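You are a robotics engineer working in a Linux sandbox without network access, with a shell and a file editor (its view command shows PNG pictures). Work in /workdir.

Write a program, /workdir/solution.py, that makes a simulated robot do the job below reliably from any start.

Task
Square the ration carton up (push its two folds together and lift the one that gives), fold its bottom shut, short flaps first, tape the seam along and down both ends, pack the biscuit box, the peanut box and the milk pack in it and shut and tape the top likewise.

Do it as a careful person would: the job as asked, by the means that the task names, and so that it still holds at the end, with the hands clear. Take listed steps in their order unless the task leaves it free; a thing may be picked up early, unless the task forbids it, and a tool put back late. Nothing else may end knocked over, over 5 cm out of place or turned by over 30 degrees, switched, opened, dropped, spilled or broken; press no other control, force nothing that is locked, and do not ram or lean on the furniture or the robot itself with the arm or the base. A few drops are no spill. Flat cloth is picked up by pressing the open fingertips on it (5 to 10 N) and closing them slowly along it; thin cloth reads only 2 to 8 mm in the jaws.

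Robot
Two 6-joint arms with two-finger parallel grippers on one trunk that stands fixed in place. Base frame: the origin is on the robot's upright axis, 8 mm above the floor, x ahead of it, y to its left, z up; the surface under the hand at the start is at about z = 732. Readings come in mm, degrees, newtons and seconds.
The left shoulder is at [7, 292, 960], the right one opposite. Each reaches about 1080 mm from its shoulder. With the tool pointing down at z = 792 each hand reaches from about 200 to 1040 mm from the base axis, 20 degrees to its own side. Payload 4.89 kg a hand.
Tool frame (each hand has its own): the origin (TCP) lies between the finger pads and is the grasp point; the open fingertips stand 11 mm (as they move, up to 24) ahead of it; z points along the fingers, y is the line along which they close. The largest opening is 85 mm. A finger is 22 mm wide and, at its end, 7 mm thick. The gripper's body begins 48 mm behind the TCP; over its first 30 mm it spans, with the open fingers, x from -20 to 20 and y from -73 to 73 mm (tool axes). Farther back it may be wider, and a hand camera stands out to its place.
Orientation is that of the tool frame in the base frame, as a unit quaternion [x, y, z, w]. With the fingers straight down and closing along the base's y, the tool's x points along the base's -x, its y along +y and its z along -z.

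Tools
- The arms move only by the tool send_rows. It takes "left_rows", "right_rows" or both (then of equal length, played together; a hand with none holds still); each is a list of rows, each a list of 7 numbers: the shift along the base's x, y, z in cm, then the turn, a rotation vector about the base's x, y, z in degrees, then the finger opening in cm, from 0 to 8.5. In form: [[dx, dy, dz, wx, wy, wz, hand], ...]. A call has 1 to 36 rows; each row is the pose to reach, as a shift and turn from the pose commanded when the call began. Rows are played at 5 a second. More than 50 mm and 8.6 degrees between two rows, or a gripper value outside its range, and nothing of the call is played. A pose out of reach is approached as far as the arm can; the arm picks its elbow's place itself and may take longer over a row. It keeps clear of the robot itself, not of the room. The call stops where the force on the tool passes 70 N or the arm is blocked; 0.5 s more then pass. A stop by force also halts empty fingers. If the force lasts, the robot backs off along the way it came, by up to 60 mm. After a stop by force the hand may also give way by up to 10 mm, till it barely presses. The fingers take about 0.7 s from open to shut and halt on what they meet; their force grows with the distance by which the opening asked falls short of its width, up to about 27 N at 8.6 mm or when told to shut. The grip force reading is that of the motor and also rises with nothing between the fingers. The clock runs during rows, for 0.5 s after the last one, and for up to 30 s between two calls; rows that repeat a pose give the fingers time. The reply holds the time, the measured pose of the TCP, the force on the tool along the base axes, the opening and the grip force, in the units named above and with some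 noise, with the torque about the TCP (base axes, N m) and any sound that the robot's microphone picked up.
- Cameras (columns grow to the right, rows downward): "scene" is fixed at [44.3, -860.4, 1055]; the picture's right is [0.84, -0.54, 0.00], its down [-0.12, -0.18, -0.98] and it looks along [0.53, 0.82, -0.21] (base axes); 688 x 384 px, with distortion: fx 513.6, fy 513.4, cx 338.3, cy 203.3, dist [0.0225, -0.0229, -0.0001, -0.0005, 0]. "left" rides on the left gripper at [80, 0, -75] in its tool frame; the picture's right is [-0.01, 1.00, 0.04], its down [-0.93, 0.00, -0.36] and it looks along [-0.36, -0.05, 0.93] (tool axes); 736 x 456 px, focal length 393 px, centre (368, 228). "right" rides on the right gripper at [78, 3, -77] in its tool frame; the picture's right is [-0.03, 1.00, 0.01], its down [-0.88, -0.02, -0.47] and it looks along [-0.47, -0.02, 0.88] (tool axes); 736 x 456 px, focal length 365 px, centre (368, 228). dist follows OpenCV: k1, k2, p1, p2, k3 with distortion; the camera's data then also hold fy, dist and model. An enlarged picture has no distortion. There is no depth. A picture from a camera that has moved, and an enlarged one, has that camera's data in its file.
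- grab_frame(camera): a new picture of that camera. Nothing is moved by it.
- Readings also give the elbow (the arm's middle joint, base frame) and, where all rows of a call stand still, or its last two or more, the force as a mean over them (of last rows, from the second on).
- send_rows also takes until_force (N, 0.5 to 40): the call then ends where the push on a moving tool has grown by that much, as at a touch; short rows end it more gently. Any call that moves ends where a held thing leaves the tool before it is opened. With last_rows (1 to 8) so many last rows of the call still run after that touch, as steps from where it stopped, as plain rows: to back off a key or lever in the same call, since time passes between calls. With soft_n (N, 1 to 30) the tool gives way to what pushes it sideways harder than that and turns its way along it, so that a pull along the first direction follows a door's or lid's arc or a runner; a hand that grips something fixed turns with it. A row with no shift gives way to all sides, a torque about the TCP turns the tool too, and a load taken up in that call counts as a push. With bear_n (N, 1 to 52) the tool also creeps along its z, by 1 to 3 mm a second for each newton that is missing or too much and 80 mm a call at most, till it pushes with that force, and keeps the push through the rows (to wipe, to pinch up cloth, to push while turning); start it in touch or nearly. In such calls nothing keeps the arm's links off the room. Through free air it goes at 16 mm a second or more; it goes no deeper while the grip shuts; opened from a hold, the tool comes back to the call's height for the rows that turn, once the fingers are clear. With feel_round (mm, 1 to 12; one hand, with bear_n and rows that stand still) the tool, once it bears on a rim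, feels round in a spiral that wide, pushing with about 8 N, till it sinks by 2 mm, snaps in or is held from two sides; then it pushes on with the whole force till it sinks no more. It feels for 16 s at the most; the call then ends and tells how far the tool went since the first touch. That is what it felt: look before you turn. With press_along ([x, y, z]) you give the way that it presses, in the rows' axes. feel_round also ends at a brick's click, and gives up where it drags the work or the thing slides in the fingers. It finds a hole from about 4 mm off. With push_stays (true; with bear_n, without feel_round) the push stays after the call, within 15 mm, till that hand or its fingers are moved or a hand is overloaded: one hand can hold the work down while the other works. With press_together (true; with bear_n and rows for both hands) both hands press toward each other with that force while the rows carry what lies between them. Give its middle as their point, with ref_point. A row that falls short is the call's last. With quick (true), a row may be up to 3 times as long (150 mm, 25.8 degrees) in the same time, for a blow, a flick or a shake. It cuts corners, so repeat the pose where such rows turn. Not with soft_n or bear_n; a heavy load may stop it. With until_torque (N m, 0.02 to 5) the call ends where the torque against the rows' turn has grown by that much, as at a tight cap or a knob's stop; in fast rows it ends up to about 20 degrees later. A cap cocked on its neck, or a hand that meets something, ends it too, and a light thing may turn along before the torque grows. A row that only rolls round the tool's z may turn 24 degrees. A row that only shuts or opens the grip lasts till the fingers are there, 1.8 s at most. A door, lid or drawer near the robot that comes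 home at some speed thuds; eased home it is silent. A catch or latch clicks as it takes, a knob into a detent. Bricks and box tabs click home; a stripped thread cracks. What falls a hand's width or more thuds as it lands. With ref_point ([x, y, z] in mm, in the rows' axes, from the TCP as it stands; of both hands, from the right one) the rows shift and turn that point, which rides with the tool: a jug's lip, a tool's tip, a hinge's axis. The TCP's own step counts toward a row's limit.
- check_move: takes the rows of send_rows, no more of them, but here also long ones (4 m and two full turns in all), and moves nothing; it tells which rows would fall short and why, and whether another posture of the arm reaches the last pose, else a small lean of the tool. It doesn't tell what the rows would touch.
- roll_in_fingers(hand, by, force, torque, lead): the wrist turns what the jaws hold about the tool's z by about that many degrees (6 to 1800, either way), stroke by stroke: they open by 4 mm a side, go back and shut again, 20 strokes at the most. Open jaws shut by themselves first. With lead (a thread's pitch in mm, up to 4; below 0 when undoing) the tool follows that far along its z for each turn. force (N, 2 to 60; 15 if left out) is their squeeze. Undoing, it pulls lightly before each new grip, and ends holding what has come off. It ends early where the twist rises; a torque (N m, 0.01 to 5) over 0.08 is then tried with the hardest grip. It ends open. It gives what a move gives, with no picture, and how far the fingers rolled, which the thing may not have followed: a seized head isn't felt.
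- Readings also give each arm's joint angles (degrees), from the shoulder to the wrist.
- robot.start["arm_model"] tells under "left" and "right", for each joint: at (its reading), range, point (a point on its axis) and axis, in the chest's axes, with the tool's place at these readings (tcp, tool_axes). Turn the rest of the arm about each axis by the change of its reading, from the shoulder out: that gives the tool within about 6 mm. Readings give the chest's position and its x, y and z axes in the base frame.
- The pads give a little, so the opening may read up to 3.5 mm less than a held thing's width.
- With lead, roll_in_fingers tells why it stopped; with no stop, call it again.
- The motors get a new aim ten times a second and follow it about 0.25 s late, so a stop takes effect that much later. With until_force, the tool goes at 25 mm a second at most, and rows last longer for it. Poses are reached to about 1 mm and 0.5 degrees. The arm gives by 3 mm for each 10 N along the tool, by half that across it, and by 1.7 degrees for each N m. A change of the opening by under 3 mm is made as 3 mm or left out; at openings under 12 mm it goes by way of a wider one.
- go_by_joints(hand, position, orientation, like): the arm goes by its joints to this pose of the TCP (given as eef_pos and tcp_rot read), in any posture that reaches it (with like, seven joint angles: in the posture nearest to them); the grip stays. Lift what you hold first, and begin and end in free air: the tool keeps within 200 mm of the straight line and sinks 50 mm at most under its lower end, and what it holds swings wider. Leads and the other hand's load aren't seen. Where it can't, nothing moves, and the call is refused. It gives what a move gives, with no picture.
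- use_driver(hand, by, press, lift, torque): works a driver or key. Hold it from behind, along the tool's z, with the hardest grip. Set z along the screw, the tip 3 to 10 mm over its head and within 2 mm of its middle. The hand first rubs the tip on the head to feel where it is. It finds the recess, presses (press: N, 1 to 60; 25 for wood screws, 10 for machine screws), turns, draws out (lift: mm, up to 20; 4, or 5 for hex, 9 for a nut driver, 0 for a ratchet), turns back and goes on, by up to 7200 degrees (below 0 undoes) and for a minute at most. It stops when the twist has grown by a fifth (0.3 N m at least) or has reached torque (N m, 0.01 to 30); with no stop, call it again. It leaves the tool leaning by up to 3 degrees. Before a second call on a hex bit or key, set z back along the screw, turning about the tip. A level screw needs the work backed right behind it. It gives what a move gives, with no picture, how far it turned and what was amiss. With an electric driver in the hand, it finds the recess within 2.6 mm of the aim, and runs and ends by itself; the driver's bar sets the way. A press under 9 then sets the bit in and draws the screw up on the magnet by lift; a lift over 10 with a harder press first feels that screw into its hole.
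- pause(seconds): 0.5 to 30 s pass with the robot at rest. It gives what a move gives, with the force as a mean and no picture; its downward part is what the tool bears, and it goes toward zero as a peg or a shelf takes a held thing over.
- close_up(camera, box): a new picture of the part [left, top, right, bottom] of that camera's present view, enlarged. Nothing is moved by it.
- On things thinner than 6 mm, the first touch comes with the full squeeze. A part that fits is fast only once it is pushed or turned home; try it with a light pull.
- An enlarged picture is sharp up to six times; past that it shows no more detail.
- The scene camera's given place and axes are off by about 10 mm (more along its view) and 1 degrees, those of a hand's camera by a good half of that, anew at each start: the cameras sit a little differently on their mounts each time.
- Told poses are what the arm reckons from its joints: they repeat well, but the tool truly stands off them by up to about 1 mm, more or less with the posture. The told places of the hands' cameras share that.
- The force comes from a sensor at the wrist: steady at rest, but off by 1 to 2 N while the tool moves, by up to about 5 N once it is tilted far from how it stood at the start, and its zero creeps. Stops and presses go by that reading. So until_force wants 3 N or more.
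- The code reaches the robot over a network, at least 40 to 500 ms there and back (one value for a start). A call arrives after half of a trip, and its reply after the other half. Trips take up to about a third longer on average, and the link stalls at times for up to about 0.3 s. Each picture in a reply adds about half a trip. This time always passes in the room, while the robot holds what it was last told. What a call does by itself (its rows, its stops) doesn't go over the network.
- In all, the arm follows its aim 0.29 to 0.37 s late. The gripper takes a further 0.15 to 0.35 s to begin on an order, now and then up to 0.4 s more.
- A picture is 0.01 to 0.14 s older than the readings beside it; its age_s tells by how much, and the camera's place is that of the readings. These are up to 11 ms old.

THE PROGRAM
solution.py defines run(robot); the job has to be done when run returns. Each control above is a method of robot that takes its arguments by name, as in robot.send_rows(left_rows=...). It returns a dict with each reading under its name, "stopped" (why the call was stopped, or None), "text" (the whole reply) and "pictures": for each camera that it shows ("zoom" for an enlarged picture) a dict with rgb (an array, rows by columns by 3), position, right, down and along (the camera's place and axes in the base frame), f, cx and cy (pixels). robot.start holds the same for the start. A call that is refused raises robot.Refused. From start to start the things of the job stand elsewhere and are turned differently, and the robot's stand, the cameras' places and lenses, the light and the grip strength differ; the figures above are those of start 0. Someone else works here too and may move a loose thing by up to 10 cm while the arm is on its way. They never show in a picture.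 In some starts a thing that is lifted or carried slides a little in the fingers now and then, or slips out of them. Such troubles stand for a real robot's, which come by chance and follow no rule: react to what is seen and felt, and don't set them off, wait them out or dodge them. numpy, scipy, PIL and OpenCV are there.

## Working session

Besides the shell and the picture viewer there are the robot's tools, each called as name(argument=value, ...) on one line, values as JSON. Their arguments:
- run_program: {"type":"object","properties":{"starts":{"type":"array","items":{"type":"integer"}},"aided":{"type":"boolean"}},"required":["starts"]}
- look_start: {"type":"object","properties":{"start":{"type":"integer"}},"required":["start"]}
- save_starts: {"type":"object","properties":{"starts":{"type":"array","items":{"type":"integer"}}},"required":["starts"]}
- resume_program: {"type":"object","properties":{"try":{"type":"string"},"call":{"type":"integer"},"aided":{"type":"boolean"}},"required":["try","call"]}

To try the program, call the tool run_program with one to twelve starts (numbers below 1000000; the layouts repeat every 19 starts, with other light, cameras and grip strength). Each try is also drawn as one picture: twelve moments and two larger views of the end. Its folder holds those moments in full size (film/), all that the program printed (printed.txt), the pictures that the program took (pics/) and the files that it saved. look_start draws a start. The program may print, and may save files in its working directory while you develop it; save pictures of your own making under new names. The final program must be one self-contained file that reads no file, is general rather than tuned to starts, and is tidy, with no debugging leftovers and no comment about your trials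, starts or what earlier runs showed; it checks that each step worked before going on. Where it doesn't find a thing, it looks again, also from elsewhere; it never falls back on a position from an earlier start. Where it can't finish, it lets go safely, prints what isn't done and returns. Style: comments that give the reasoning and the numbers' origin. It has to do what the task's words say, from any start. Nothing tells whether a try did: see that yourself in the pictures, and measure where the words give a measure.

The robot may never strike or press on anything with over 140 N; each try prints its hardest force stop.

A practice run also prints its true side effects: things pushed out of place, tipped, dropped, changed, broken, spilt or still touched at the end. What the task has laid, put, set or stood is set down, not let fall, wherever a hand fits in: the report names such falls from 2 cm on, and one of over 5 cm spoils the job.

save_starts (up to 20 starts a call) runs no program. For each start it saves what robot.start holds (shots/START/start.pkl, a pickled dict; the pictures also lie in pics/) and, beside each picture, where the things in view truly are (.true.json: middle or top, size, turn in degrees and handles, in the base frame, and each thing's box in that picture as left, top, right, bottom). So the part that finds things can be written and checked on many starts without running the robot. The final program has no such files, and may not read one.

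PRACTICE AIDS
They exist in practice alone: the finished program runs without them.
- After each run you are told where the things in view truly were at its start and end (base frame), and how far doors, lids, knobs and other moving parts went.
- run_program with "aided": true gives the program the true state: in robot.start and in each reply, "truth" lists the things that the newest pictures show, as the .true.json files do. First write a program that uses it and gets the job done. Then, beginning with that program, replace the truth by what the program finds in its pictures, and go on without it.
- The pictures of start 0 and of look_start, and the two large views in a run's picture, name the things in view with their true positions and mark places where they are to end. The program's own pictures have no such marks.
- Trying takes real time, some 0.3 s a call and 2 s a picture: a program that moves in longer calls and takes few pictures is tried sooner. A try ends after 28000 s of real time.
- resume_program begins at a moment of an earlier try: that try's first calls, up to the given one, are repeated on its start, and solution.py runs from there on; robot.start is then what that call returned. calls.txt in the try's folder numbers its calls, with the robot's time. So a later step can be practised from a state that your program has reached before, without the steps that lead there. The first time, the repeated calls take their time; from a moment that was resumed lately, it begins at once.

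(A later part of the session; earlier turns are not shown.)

run_program(starts=[19,20,22,23,25,27,28,32,37,31], aided=true)

```text
start 19: the program ran to its end; ended at 951 s after 437 calls; force stops 0; side effects: none; picture: runs/045_start19/film.png
truly, at the start (base frame, mm): ration carton middle [402.0, -167.0, 733.0], turned -79.0 degrees; biscuit box middle [342.0, 41.0, 752.0], turned 13.0 degrees; ration carton inside top [353.0, -176.0, 805.0], turned -79.0 degrees; peanut box middle [453.0, 114.0, 749.0], turned 12.0 degrees; milk pack middle [620.0, 25.0, 777.0], turned 42.0 degrees; ration carton back top flap middle [518.0, -287.0, 742.0], turned to 0.0 degrees (shut 90.0, open 0.0); ration carton back wall middle [429.0, -304.0, 742.0], turned to 178.0 degrees (shut 90.0, open 0.0); ration carton left top flap middle [481.0, -116.0, 740.0], turned to 0.0 degrees (shut 90.0, open 0.0); ration carton front top flap middle [492.0, -149.0, 733.0], turned to 0.0 degrees (shut 90.0, open 0.0); ration carton back bottom flap middle [339.0, -321.0, 742.0], turned to 0.0 degrees (shut 90.0, open 0.0); red tape gun middle [468.0, -621.0, 760.0], turned 32.0 degrees; ration carton left wall middle [396.0, -132.0, 740.0], turned to 2.0 degrees (shut 90.0, open 0.0); leaflet middle [784.0, -217.0, 864.0], turned -95.0 degrees; ration carton left bottom flap middle [310.0, -149.0, 740.0], turned to 0.0 degrees (shut 90.0, open 0.0)
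truly, at the end (base frame, mm): ration carton middle [472.0, -57.0, 789.0], turned 30.0 degrees; red tape gun middle [468.0, -621.0, 760.0], turned 32.0 degrees
truly, parts that move: ration carton back top flap turns from 90 (shut) to 0 (open) degrees: 0 at the start, -88.7 to 90.3 on the way, 90.3 at the end; ration carton back wall turns from 90 (shut) to 0 (open) degrees: 178 at the start, 45 to 178 on the way, 92 at the end; ration carton left top flap turns from 90 (shut) to 0 (open) degrees: 0 at the start, 0 to 146.6 on the way, 90 at the end; ration carton front top flap turns from 90 (shut) to 0 (open) degrees: 0 at the start, -87.5 to 90.3 on the way, 90.3 at the end; ration carton back bottom flap turns from 90 (shut) to 0 (open) degrees: 0 at the start, 0 to 90.3 on the way, 90 at the end; ration carton left wall turns from 90 (shut) to 0 (open) degrees: 2 at the start, 2 to 135 on the way, 88 at the end; ration carton left bottom flap turns from 90 (shut) to 0 (open) degrees: 0 at the start, 0 to 143.8 on the way, 89.7 at the end; ration carton front bottom flap turns from 90 (shut) to 0 (open) degrees: 0 at the start, 0 to 90.3 on the way, 90 at the end
real 1105

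start 20: the program ran to its end; ended at 951 s after 472 calls; force stops 0; side effects: none; picture: runs/045_start20/film.png
truly, at the start (base frame, mm): ration carton middle [738.0, -180.0, 745.0], turned -101.0 degrees; biscuit box middle [773.0, 168.0, 763.0], turned 63.0 degrees; ration carton inside top [690.0, -171.0, 816.0], turned -101.0 degrees; peanut box middle [739.0, 0.0, 760.0], turned 74.0 degrees; milk pack middle [610.0, 94.0, 790.0], turned -119.0 degrees; ration carton back bottom flap middle [623.0, -301.0, 753.0], turned to 0.0 degrees (shut 90.0, open 0.0); ration carton right bottom flap middle [620.0, -336.0, 747.0], turned to -0.0 degrees (shut 90.0, open 0.0); ration carton front bottom flap middle [649.0, -163.0, 745.0], turned to 0.0 degrees (shut 90.0, open 0.0); ration carton back wall middle [713.0, -318.0, 753.0], turned to 178.0 degrees (shut 90.0, open 0.0); ration carton left bottom flap middle [659.0, -130.0, 751.0], turned to 0.0 degrees (shut 90.0, open 0.0); ration carton left wall middle [745.0, -146.0, 751.0], turned to 2.0 degrees (shut 90.0, open 0.0); ration carton back top flap middle [802.0, -335.0, 753.0], turned to 0.0 degrees (shut 90.0, open 0.0); ration carton front top flap middle [828.0, -197.0, 745.0], turned to 0.0 degrees (shut 90.0, open 0.0); ration carton left top flap middle [831.0, -162.0, 751.0], turned to 0.0 degrees (shut 90.0, open 0.0); red tape gun middle [700.0, -557.0, 772.0], turned 31.0 degrees
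truly, at the end (base frame, mm): ration carton middle [700.0, -217.0, 800.0], turned 156.0 degrees
truly, parts that move: ration carton back bottom flap turns from 90 (shut) to 0 (open) degrees: 0 at the start, -1.5 to 90.3 on the way, 90 at the end; ration carton right bottom flap turns from 90 (shut) to 0 (open) degrees: -0 at the start, -0 to 145.7 on the way, 89.7 at the end; ration carton front bottom flap turns from 90 (shut) to 0 (open) degrees: 0 at the start, -1.5 to 90.3 on the way, 90 at the end; ration carton back wall turns from 90 (shut) to 0 (open) degrees: 178 at the start, 45 to 178 on the way, 92.7 at the end; ration carton left bottom flap turns from 90 (shut) to 0 (open) degrees: 0 at the start, 0 to 146.6 on the way, 89.7 at the end; ration carton left wall turns from 90 (shut) to 0 (open) degrees: 2 at the start, 2 to 135 on the way, 87.3 at the end; ration carton back top flap turns from 90 (shut) to 0 (open) degrees: 0 at the start, -87.1 to 90.3 on the way, 90.3 at the end; ration carton front top flap turns from 90 (shut) to 0 (open) degrees: 0 at the start, -88.1 to 90.3 on the way, 90.3 at the end
real 1126

start 22: the program ran to its end; ended at 774 s after 429 calls; force stops 0; side effects: none; picture: runs/045_start22/film.png
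truly, at the start (base frame, mm): ration carton middle [454.0, -103.0, 751.0], turned -116.0 degrees; biscuit box middle [398.0, 207.0, 768.0], turned -48.0 degrees; ration carton inside top [410.0, -81.0, 822.0], turned -116.0 degrees; peanut box middle [505.0, 220.0, 765.0], turned 44.0 degrees; milk pack middle [429.0, 64.0, 795.0], turned 29.0 degrees; leaflet middle [772.0, -84.0, 881.0], turned -87.0 degrees; ration carton front top flap middle [536.0, -143.0, 751.0], turned to 0.0 degrees (shut 90.0, open 0.0); ration carton left top flap middle [548.0, -110.0, 757.0], turned to 0.0 degrees (shut 90.0, open 0.0); ration carton back top flap middle [474.0, -269.0, 759.0], turned to 0.0 degrees (shut 90.0, open 0.0); ration carton left wall middle [470.0, -71.0, 757.0], turned to 2.0 degrees (shut 90.0, open 0.0); ration carton back wall middle [392.0, -228.0, 759.0], turned to 178.0 degrees (shut 90.0, open 0.0); red tape gun middle [544.0, -523.0, 778.0], turned -11.0 degrees
truly, at the end (base frame, mm): ration carton middle [492.0, -206.0, 806.0], turned 30.0 degrees; red tape gun middle [545.0, -524.0, 778.0], turned -11.0 degrees; ration carton left top flap middle [468.0, -302.0, 858.0], turned to 90.0 degrees (shut 90.0, open 0.0); ration carton left wall middle [438.0, -321.0, 806.0], turned to 87.7 degrees (shut 90.0, open 0.0); ration carton back top flap middle [551.0, -297.0, 862.0], turned to 90.3 degrees (shut 90.0, open 0.0)
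truly, parts that move: ration carton front top flap turns from 90 (shut) to 0 (open) degrees: 0 at the start, -86.4 to 90.3 on the way, 90.3 at the end; ration carton left top flap turns from 90 (shut) to 0 (open) degrees: 0 at the start, 0 to 149.1 on the way, 90 at the end; ration carton back top flap turns from 90 (shut) to 0 (open) degrees: 0 at the start, -88.8 to 90.3 on the way, 90.3 at the end; ration carton left wall turns from 90 (shut) to 0 (open) degrees: 2 at the start, 2 to 135 on the way, 87.7 at the end; ration carton back wall turns from 90 (shut) to 0 (open) degrees: 178 at the start, 45 to 178 on the way, 92.3 at the end; ration carton left bottom flap turns from 90 (shut) to 0 (open) degrees: 0 at the start, 0 to 144.9 on the way, 89.7 at the end; ration carton front bottom flap turns from 90 (shut) to 0 (open) degrees: 0 at the start, -0.1 to 90.3 on the way, 90 at the end; ration carton back bottom flap turns from 90 (shut) to 0 (open) degrees: 0 at the start, 0 to 90.3 on the way, 90 at the end
real 950

start 23: the program ran to its end; ended at 827 s after 468 calls; force stops 0; side effects: none; picture: runs/045_start23/film.png
truly, at the start (base frame, mm): ration carton middle [665.0, -163.0, 743.0], turned -117.0 degrees; biscuit box middle [578.0, 8.0, 762.0], turned 9.0 degrees; ration carton inside top [621.0, -141.0, 815.0], turned -117.0 degrees; peanut box middle [635.0, 165.0, 759.0], turned 126.0 degrees; milk pack middle [809.0, 79.0, 789.0], turned 66.0 degrees; ration carton back wall middle [603.0, -288.0, 752.0], turned to 178.0 degrees (shut 90.0, open 0.0); ration carton back bottom flap middle [521.0, -247.0, 752.0], turned to 0.0 degrees (shut 90.0, open 0.0); ration carton back top flap middle [684.0, -329.0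, 752.0], turned to 0.0 degrees (shut 90.0, open 0.0); ration carton left wall middle [681.0, -132.0, 749.0], turned to 2.0 degrees (shut 90.0, open 0.0); ration carton front bottom flap middle [584.0, -122.0, 743.0], turned to 0.0 degrees (shut 90.0, open 0.0); ration carton front top flap middle [747.0, -204.0, 743.0], turned to 0.0 degrees (shut 90.0, open 0.0); ration carton left bottom flap middle [603.0, -93.0, 749.0], turned to 0.0 degrees (shut 90.0, open 0.0); ration carton left top flap middle [759.0, -171.0, 749.0], turned to 0.0 degrees (shut 90.0, open 0.0); red tape gun middle [657.0, -584.0, 770.0], turned 63.0 degrees; leaflet middle [990.0, -264.0, 874.0], turned -92.0 degrees
truly, at the end (base frame, mm): ration carton middle [584.0, -114.0, 799.0], turned 28.0 degrees; red tape gun middle [658.0, -583.0, 770.0], turned 63.0 degrees
truly, parts that move: ration carton back wall turns from 90 (shut) to 0 (open) degrees: 178 at the start, 45 to 178 on the way, 92.7 at the end; ration carton back bottom flap turns from 90 (shut) to 0 (open) degrees: 0 at the start, 0 to 90.3 on the way, 90 at the end; ration carton back top flap turns from 90 (shut) to 0 (open) degrees: 0 at the start, -89.4 to 90.3 on the way, 90.3 at the end; ration carton left wall turns from 90 (shut) to 0 (open) degrees: 2 at the start, 2 to 135 on the way, 87.3 at the end; ration carton front bottom flap turns from 90 (shut) to 0 (open) degrees: 0 at the start, -0.1 to 90.3 on the way, 90 at the end; ration carton front top flap turns from 90 (shut) to 0 (open) degrees: 0 at the start, -87.4 to 90.3 on the way, 90.3 at the end; ration carton left bottom flap turns from 90 (shut) to 0 (open) degrees: 0 at the start, 0 to 144.7 on the way, 89.7 at the end; ration carton left top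 flap turns from 90 (shut) to 0 (open) degrees: 0 at the start, -0.2 to 146.7 on the way, 90 at the end
real 1028

start 25: the program ran to its end; ended at 979 s after 475 calls; force stops 0; side effects: wj biscuits broken; picture: runs/045_start25/film.png
truly, at the start (base frame, mm): ration carton middle [741.0, -181.0, 737.0], turned -106.0 degrees; biscuit box middle [849.0, 151.0, 756.0], turned -143.0 degrees; ration carton inside top [694.0, -167.0, 809.0], turned -106.0 degrees; peanut box middle [710.0, 21.0, 752.0], turned -140.0 degrees; milk pack middle [733.0, 185.0, 779.0], turned 35.0 degrees; ration carton back bottom flap middle [614.0, -289.0, 746.0], turned to 0.0 degrees (shut 90.0, open 0.0); ration carton right bottom flap middle [608.0, -324.0, 739.0], turned to -0.0 degrees (shut 90.0, open 0.0); ration carton back wall middle [702.0, -315.0, 746.0], turned to 178.0 degrees (shut 90.0, open 0.0); ration carton front bottom flap middle [653.0, -155.0, 737.0], turned to 0.0 degrees (shut 90.0, open 0.0); ration carton left bottom flap middle [667.0, -123.0, 743.0], turned to 0.0 degrees (shut 90.0, open 0.0); ration carton left wall middle [751.0, -147.0, 743.0], turned to 2.0 degrees (shut 90.0, open 0.0); ration carton back top flap middle [789.0, -341.0, 746.0], turned to 0.0 degrees (shut 90.0, open 0.0); ration carton front top flap middle [829.0, -207.0, 737.0], turned to 0.0 degrees (shut 90.0, open 0.0); ration carton left top flap middle [835.0, -172.0, 743.0], turned to 0.0 degrees (shut 90.0, open 0.0)
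truly, at the end (base frame, mm): ration carton middle [703.0, -241.0, 793.0], turned 157.0 degrees
truly, parts that move: ration carton back bottom flap turns from 90 (shut) to 0 (open) degrees: 0 at the start, -0.3 to 90.3 on the way, 90 at the end; ration carton right bottom flap turns from 90 (shut) to 0 (open) degrees: -0 at the start, -0 to 145.5 on the way, 89.7 at the end; ration carton back wall turns from 90 (shut) to 0 (open) degrees: 178 at the start, 45.3 to 178 on the way, 92.7 at the end; ration carton front bottom flap turns from 90 (shut) to 0 (open) degrees: 0 at the start, -0.1 to 90.4 on the way, 90 at the end; ration carton left bottom flap turns from 90 (shut) to 0 (open) degrees: 0 at the start, 0 to 146.9 on the way, 89.7 at the end; ration carton left wall turns from 90 (shut) to 0 (open) degrees: 2 at the start, 2 to 134.7 on the way, 87.3 at the end; ration carton back top flap turns from 90 (shut) to 0 (open) degrees: 0 at the start, -88.1 to 90.3 on the way, 90.3 at the end; ration carton front top flap turns from 90 (shut) to 0 (open) degrees: 0 at the start, -88 to 90.4 on the way, 90.3 at the end
Letting go, because a move was stopped (stopped in row 3 (left hand): the arm was blocked (forearm on something outside); the commanded pose is now the measured one).
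real 1191

start 27: the program ran to its end; ended at 795 s after 449 calls; force stops 0; side effects: none; picture: runs/045_start27/film.png
truly, at the start (base frame, mm): biscuit box middle [295.0, 42.0, 760.0], turned 102.0 degrees; ration carton inside top [287.0, -179.0, 814.0], turned -62.0 degrees; peanut box middle [484.0, -13.0, 757.0], turned 70.0 degrees; milk pack middle [392.0, 218.0, 792.0], turned 155.0 degrees; leaflet middle [729.0, -161.0, 873.0], turned -72.0 degrees; red tape gun middle [538.0, -613.0, 770.0], turned 19.0 degrees; ration carton left top flap middle [391.0, -84.0, 749.0], turned to 0.0 degrees (shut 90.0, open 0.0); ration carton front top flap middle [411.0, -113.0, 742.0], turned to 0.0 degrees (shut 90.0, open 0.0); ration carton back top flap middle [477.0, -236.0, 751.0], turned to 0.0 degrees (shut 90.0, open 0.0); ration carton right top flap middle [491.0, -269.0, 745.0], turned to -0.0 degrees (shut 90.0, open 0.0); ration carton left wall middle [314.0, -125.0, 749.0], turned to 2.0 degrees (shut 90.0, open 0.0); ration carton right wall middle [414.0, -310.0, 745.0], turned to 2.0 degrees (shut 90.0, open 0.0); ration carton back wall middle [397.0, -279.0, 751.0], turned to 178.0 degrees (shut 90.0, open 0.0); ration carton right bottom flap middle [336.0, -352.0, 745.0], turned to -0.0 degrees (shut 90.0, open 0.0)
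truly, at the end (base frame, mm): ration carton middle [462.0, -230.0, 798.0], turned 30.0 degrees; red tape gun middle [539.0, -614.0, 770.0], turned 19.0 degrees; ration carton left top flap middle [439.0, -325.0, 850.0], turned to 90.0 degrees (shut 90.0, open 0.0); ration carton back top flap middle [521.0, -320.0, 854.0], turned to 90.3 degrees (shut 90.0, open 0.0); ration carton left wall middle [409.0, -344.0, 798.0], turned to 87.8 degrees (shut 90.0, open 0.0); ration carton back wall middle [539.0, -351.0, 798.0], turned to 92.2 degrees (shut 90.0, open 0.0)
truly, parts that move: ration carton left top flap turns from 90 (shut) to 0 (open) degrees: 0 at the start, 0 to 146.8 on the way, 90 at the end; ration carton front top flap turns from 90 (shut) to 0 (open) degrees: 0 at the start, -87.7 to 90.3 on the way, 90.3 at the end; ration carton back top flap turns from 90 (shut) to 0 (open) degrees: 0 at the start, -88.6 to 90.3 on the way, 90.3 at the end; ration carton right top flap turns from 90 (shut) to 0 (open) degrees: -0 at the start, -0 to 146.7 on the way, 90 at the end; ration carton left wall turns from 90 (shut) to 0 (open) degrees: 2 at the start, 2 to 135 on the way, 87.8 at the end; ration carton right wall turns from 90 (shut) to 0 (open) degrees: 2 at the start, 2 to 135 on the way, 87.8 at the end; ration carton back wall turns from 90 (shut) to 0 (open) degrees: 178 at the start, 45 to 178 on the way, 92.2 at the end; ration carton right bottom flap turns from 90 (shut) to 0 (open) degrees: -0 at the start, -0 to 147.2 on the way, 89.7 at the end
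Letting go, because the peanut box was not gripped.
real 984

start 28: the program ran to its end; ended at 1519 s after 798 calls; force stops 0; side effects: none; picture: runs/045_start28/film.png
truly, at the start (base frame, mm): ration carton middle [664.0, -227.0, 739.0], turned -91.0 degrees; biscuit box middle [840.0, 89.0, 756.0], turned -165.0 degrees; ration carton inside top [614.0, -226.0, 811.0], turned -91.0 degrees; peanut box middle [834.0, 228.0, 754.0], turned 133.0 degrees; milk pack middle [739.0, 8.0, 788.0], turned -100.0 degrees; ration carton back wall middle [661.0, -367.0, 748.0], turned to 178.0 degrees (shut 90.0, open 0.0); ration carton right wall middle [661.0, -402.0, 742.0], turned to 2.0 degrees (shut 90.0, open 0.0); ration carton back top flap middle [753.0, -368.0, 748.0], turned to 0.0 degrees (shut 90.0, open 0.0); ration carton back bottom flap middle [570.0, -365.0, 748.0], turned to 0.0 degrees (shut 90.0, open 0.0); ration carton right top flap middle [748.0, -403.0, 742.0], turned to -0.0 degrees (shut 90.0, open 0.0); ration carton right bottom flap middle [573.0, -400.0, 742.0], turned to -0.0 degrees (shut 90.0, open 0.0); red tape gun middle [660.0, -577.0, 766.0], turned -25.0 degrees; ration carton front top flap middle [755.0, -229.0, 739.0], turned to 0.0 degrees (shut 90.0, open 0.0); ration carton left wall middle [664.0, -192.0, 746.0], turned to 2.0 degrees (shut 90.0, open 0.0); ration carton front bottom flap middle [572.0, -225.0, 739.0], turned to 0.0 degrees (shut 90.0, open 0.0); ration carton left top flap middle [752.0, -193.0, 746.0], turned to 0.0 degrees (shut 90.0, open 0.0)
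truly, at the end (base frame, mm): ration carton middle [647.0, -233.0, 795.0], turned 166.0 degrees
truly, parts that move: ration carton back wall turns from 90 (shut) to 0 (open) degrees: 178 at the start, 45.2 to 178 on the way, 92.7 at the end; ration carton right wall turns from 90 (shut) to 0 (open) degrees: 2 at the start, 2 to 134.8 on the way, 87.3 at the end; ration carton back top flap turns from 90 (shut) to 0 (open) degrees: 0 at the start, -87.6 to 90.3 on the way, 90.3 at the end; ration carton back bottom flap turns from 90 (shut) to 0 (open) degrees: 0 at the start, -1.5 to 90.1 on the way, 90 at the end; ration carton right top flap turns from 90 (shut) to 0 (open) degrees: -0 at the start, -0 to 145.9 on the way, 90 at the end; ration carton right bottom flap turns from 90 (shut) to 0 (open) degrees: -0 at the start, -0 to 146.1 on the way, 89.7 at the end; ration carton front top flap turns from 90 (shut) to 0 (open) degrees: 0 at the start, -88.3 to 90.3 on the way, 90.3 at the end; ration carton left wall turns from 90 (shut) to 0 (open) degrees: 2 at the start, 2 to 134.8 on the way, 87.3 at the end
Letting go, because the tape did not unwind all along.
Letting go, because the tape did not unwind all along.
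Letting go, because the tape did not unwind all along.
Letting go, because the tape did not unwind all along.
Letting go, because the tape did not unwind all along.
Not done: tape the top; take the hands away
real 1806

start 32: the program ran to its end; ended at 1017 s after 471 calls; force stops 0; side effects: none; picture: runs/045_start32/film.png
truly, at the start (base frame, mm): ration carton middle [467.0, -33.0, 740.0], turned -78.0 degrees; biscuit box middle [319.0, 208.0, 757.0], turned -51.0 degrees; ration carton inside top [418.0, -43.0, 812.0], turned -78.0 degrees; peanut box middle [518.0, 230.0, 754.0], turned 138.0 degrees; milk pack middle [405.0, 137.0, 789.0], turned -30.0 degrees; ration carton right top flap middle [589.0, -186.0, 743.0], turned to -0.0 degrees (shut 90.0, open 0.0); ration carton back top flap middle [585.0, -150.0, 749.0], turned to 0.0 degrees (shut 90.0, open 0.0); ration carton left top flap middle [545.0, 20.0, 747.0], turned to 0.0 degrees (shut 90.0, open 0.0); red tape gun middle [558.0, -414.0, 768.0], turned 52.0 degrees; ration carton right wall middle [503.0, -204.0, 743.0], turned to 2.0 degrees (shut 90.0, open 0.0); ration carton back wall middle [496.0, -170.0, 749.0], turned to 178.0 degrees (shut 90.0, open 0.0); ration carton left wall middle [459.0, 2.0, 747.0], turned to 2.0 degrees (shut 90.0, open 0.0); leaflet middle [837.0, -31.0, 871.0], turned -82.0 degrees; ration carton front top flap middle [556.0, -14.0, 740.0], turned to 0.0 degrees (shut 90.0, open 0.0); ration carton right bottom flap middle [418.0, -222.0, 743.0], turned to -0.0 degrees (shut 90.0, open 0.0); ration carton back bottom flap middle [407.0, -189.0, 749.0], turned to 0.0 degrees (shut 90.0, open 0.0)
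truly, at the end (base frame, mm): ration carton middle [543.0, 21.0, 796.0], turned -10.0 degrees; ration carton front top flap middle [537.0, -14.0, 851.0], turned to 90.3 degrees (shut 90.0, open 0.0)
truly, parts that move: ration carton right top flap turns from 90 (shut) to 0 (open) degrees: -0 at the start, -0 to 146.9 on the way, 90 at the end; ration carton back top flap turns from 90 (shut) to 0 (open) degrees: 0 at the start, -88 to 90.3 on the way, 90.3 at the end; ration carton left top flap turns from 90 (shut) to 0 (open) degrees: 0 at the start, 0 to 146 on the way, 90 at the end; ration carton right wall turns from 90 (shut) to 0 (open) degrees: 2 at the start, 2 to 135 on the way, 87.8 at the end; ration carton back wall turns from 90 (shut) to 0 (open) degrees: 178 at the start, 45 to 178 on the way, 92.2 at the end; ration carton left wall turns from 90 (shut) to 0 (open) degrees: 2 at the start, 2 to 135 on the way, 87.8 at the end; ration carton front top flap turns from 90 (shut) to 0 (open) degrees: 0 at the start, -89.4 to 90.3 on the way, 90.3 at the end; ration carton right bottom flap turns from 90 (shut) to 0 (open) degrees: -0 at the start, -0 to 146.3 on the way, 89.7 at the end
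Letting go, because the load slipped from the fingers.
real 1162

start 37: the program ran to its end; ended at 980 s after 462 calls; force stops 0; side effects: none; picture: runs/045_start37/film.png
truly, at the start (base frame, mm): ration carton middle [635.0, -167.0, 735.0], turned -94.0 degrees; biscuit box middle [585.0, 118.0, 754.0], turned -30.0 degrees; ration carton inside top [585.0, -163.0, 807.0], turned -94.0 degrees; peanut box middle [751.0, 172.0, 751.0], turned 2.0 degrees; milk pack middle [832.0, -67.0, 781.0], turned -40.0 degrees; ration carton back bottom flap middle [534.0, -300.0, 744.0], turned to 0.0 degrees (shut 90.0, open 0.0); ration carton right bottom flap middle [535.0, -335.0, 738.0], turned to -0.0 degrees (shut 90.0, open 0.0); ration carton back wall middle [625.0, -306.0, 744.0], turned to 178.0 degrees (shut 90.0, open 0.0); ration carton right wall middle [622.0, -342.0, 738.0], turned to 2.0 degrees (shut 90.0, open 0.0); ration carton back top flap middle [716.0, -313.0, 744.0], turned to 0.0 degrees (shut 90.0, open 0.0); red tape gun middle [588.0, -596.0, 762.0], turned -16.0 degrees; ration carton front bottom flap middle [544.0, -160.0, 735.0], turned to 0.0 degrees (shut 90.0, open 0.0); ration carton left bottom flap middle [550.0, -125.0, 741.0], turned to 0.0 degrees (shut 90.0, open 0.0); ration carton left wall middle [637.0, -132.0, 741.0], turned to 2.0 degrees (shut 90.0, open 0.0); ration carton front top flap middle [726.0, -174.0, 735.0], turned to 0.0 degrees (shut 90.0, open 0.0)
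truly, at the end (base frame, mm): ration carton middle [617.0, -209.0, 791.0], turned 159.0 degrees; red tape gun middle [590.0, -598.0, 762.0], turned -16.0 degrees
truly, parts that move: ration carton back bottom flap turns from 90 (shut) to 0 (open) degrees: 0 at the start, -1.5 to 90.3 on the way, 90 at the end; ration carton right bottom flap turns from 90 (shut) to 0 (open) degrees: -0 at the start, -0 to 145.7 on the way, 89.7 at the end; ration carton back wall turns from 90 (shut) to 0 (open) degrees: 178 at the start, 45.3 to 178 on the way, 92.7 at the end; ration carton right wall turns from 90 (shut) to 0 (open) degrees: 2 at the start, 2 to 134.7 on the way, 87.3 at the end; ration carton back top flap turns from 90 (shut) to 0 (open) degrees: 0 at the start, -88.3 to 90.3 on the way, 90.3 at the end; ration carton front bottom flap turns from 90 (shut) to 0 (open) degrees: 0 at the start, -1.5 to 90.4 on the way, 90 at the end; ration carton left bottom flap turns from 90 (shut) to 0 (open) degrees: 0 at the start, 0 to 146.2 on the way, 89.7 at the end; ration carton left wall turns from 90 (shut) to 0 (open) degrees: 2 at the start, 2 to 134.7 on the way, 87.3 at the end
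real 1098

start 31: the program ran to its end; ended at 760 s after 428 calls; force stops 0; side effects: none; picture: runs/045_start31/film.png
truly, at the start (base frame, mm): ration carton middle [509.0, -122.0, 736.0], turned -131.0 degrees; biscuit box middle [447.0, 98.0, 756.0], turned 138.0 degrees; ration carton inside top [471.0, -90.0, 808.0], turned -131.0 degrees; peanut box middle [590.0, 196.0, 752.0], turned -171.0 degrees; milk pack middle [530.0, 24.0, 783.0], turned -23.0 degrees; leaflet middle [760.0, -280.0, 867.0], turned -94.0 degrees; ration carton left top flap middle [598.0, -153.0, 742.0], turned to 0.0 degrees (shut 90.0, open 0.0); ration carton front top flap middle [578.0, -182.0, 736.0], turned to 0.0 degrees (shut 90.0, open 0.0); ration carton back top flap middle [486.0, -288.0, 745.0], turned to 0.0 degrees (shut 90.0, open 0.0); ration carton left wall middle [532.0, -96.0, 742.0], turned to 2.0 degrees (shut 90.0, open 0.0); ration carton back wall middle [417.0, -228.0, 745.0], turned to 178.0 degrees (shut 90.0, open 0.0); ration carton left bottom flap middle [466.0, -38.0, 742.0], turned to 0.0 degrees (shut 90.0, open 0.0); red tape gun middle [417.0, -499.0, 763.0], turned 14.0 degrees; ration carton front bottom flap middle [440.0, -62.0, 736.0], turned to 0.0 degrees (shut 90.0, open 0.0); ration carton back bottom flap middle [348.0, -168.0, 745.0], turned to 0.0 degrees (shut 90.0, open 0.0); ration carton right bottom flap middle [328.0, -197.0, 739.0], turned to -0.0 degrees (shut 90.0, open 0.0)
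truly, at the end (base frame, mm): ration carton middle [505.0, -100.0, 792.0], turned 19.0 degrees; red tape gun middle [417.0, -500.0, 763.0], turned 15.0 degrees
truly, parts that move: ration carton left top flap turns from 90 (shut) to 0 (open) degrees: 0 at the start, 0 to 146.1 on the way, 90 at the end; ration carton front top flap turns from 90 (shut) to 0 (open) degrees: 0 at the start, -88.7 to 90.3 on the way, 90.3 at the end; ration carton back top flap turns from 90 (shut) to 0 (open) degrees: 0 at the start, -88.5 to 90.3 on the way, 90.3 at the end; ration carton left wall turns from 90 (shut) to 0 (open) degrees: 2 at the start, 2 to 134.9 on the way, 87.7 at the end; ration carton back wall turns from 90 (shut) to 0 (open) degrees: 178 at the start, 45.1 to 178 on the way, 92.3 at the end; ration carton left bottom flap turns from 90 (shut) to 0 (open) degrees: 0 at the start, 0 to 144.2 on the way, 89.7 at the end; ration carton front bottom flap turns from 90 (shut) to 0 (open) degrees: 0 at the start, 0 to 90.3 on the way, 90 at the end; ration carton back bottom flap turns from 90 (shut) to 0 (open) degrees: 0 at the start, -0.1 to 90.3 on the way, 90 at the end
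real 968
```

```bash
cd /workdir && ls runs 2>/dev/null | tail -15; ls; ls src; wc -l src/*
```

```text
040_start14
041_start2
042_start16
043_start11
044_start29
045_start19
045_start20
045_start22
045_start23
045_start25
045_start27
045_start28
045_start31
045_start32
045_start37
dev
pics
runs
shots
solution.py
src
start0
a_geo.py
b_paths.py
c_plan.py
d_vision.py
e_hands.py
f_scene.py
g_job.py
   251 src/a_geo.py
   205 src/b_paths.py
   305 src/c_plan.py
   365 src/d_vision.py
   208 src/e_hands.py
   199 src/f_scene.py
   528 src/g_job.py
  2061 total
```

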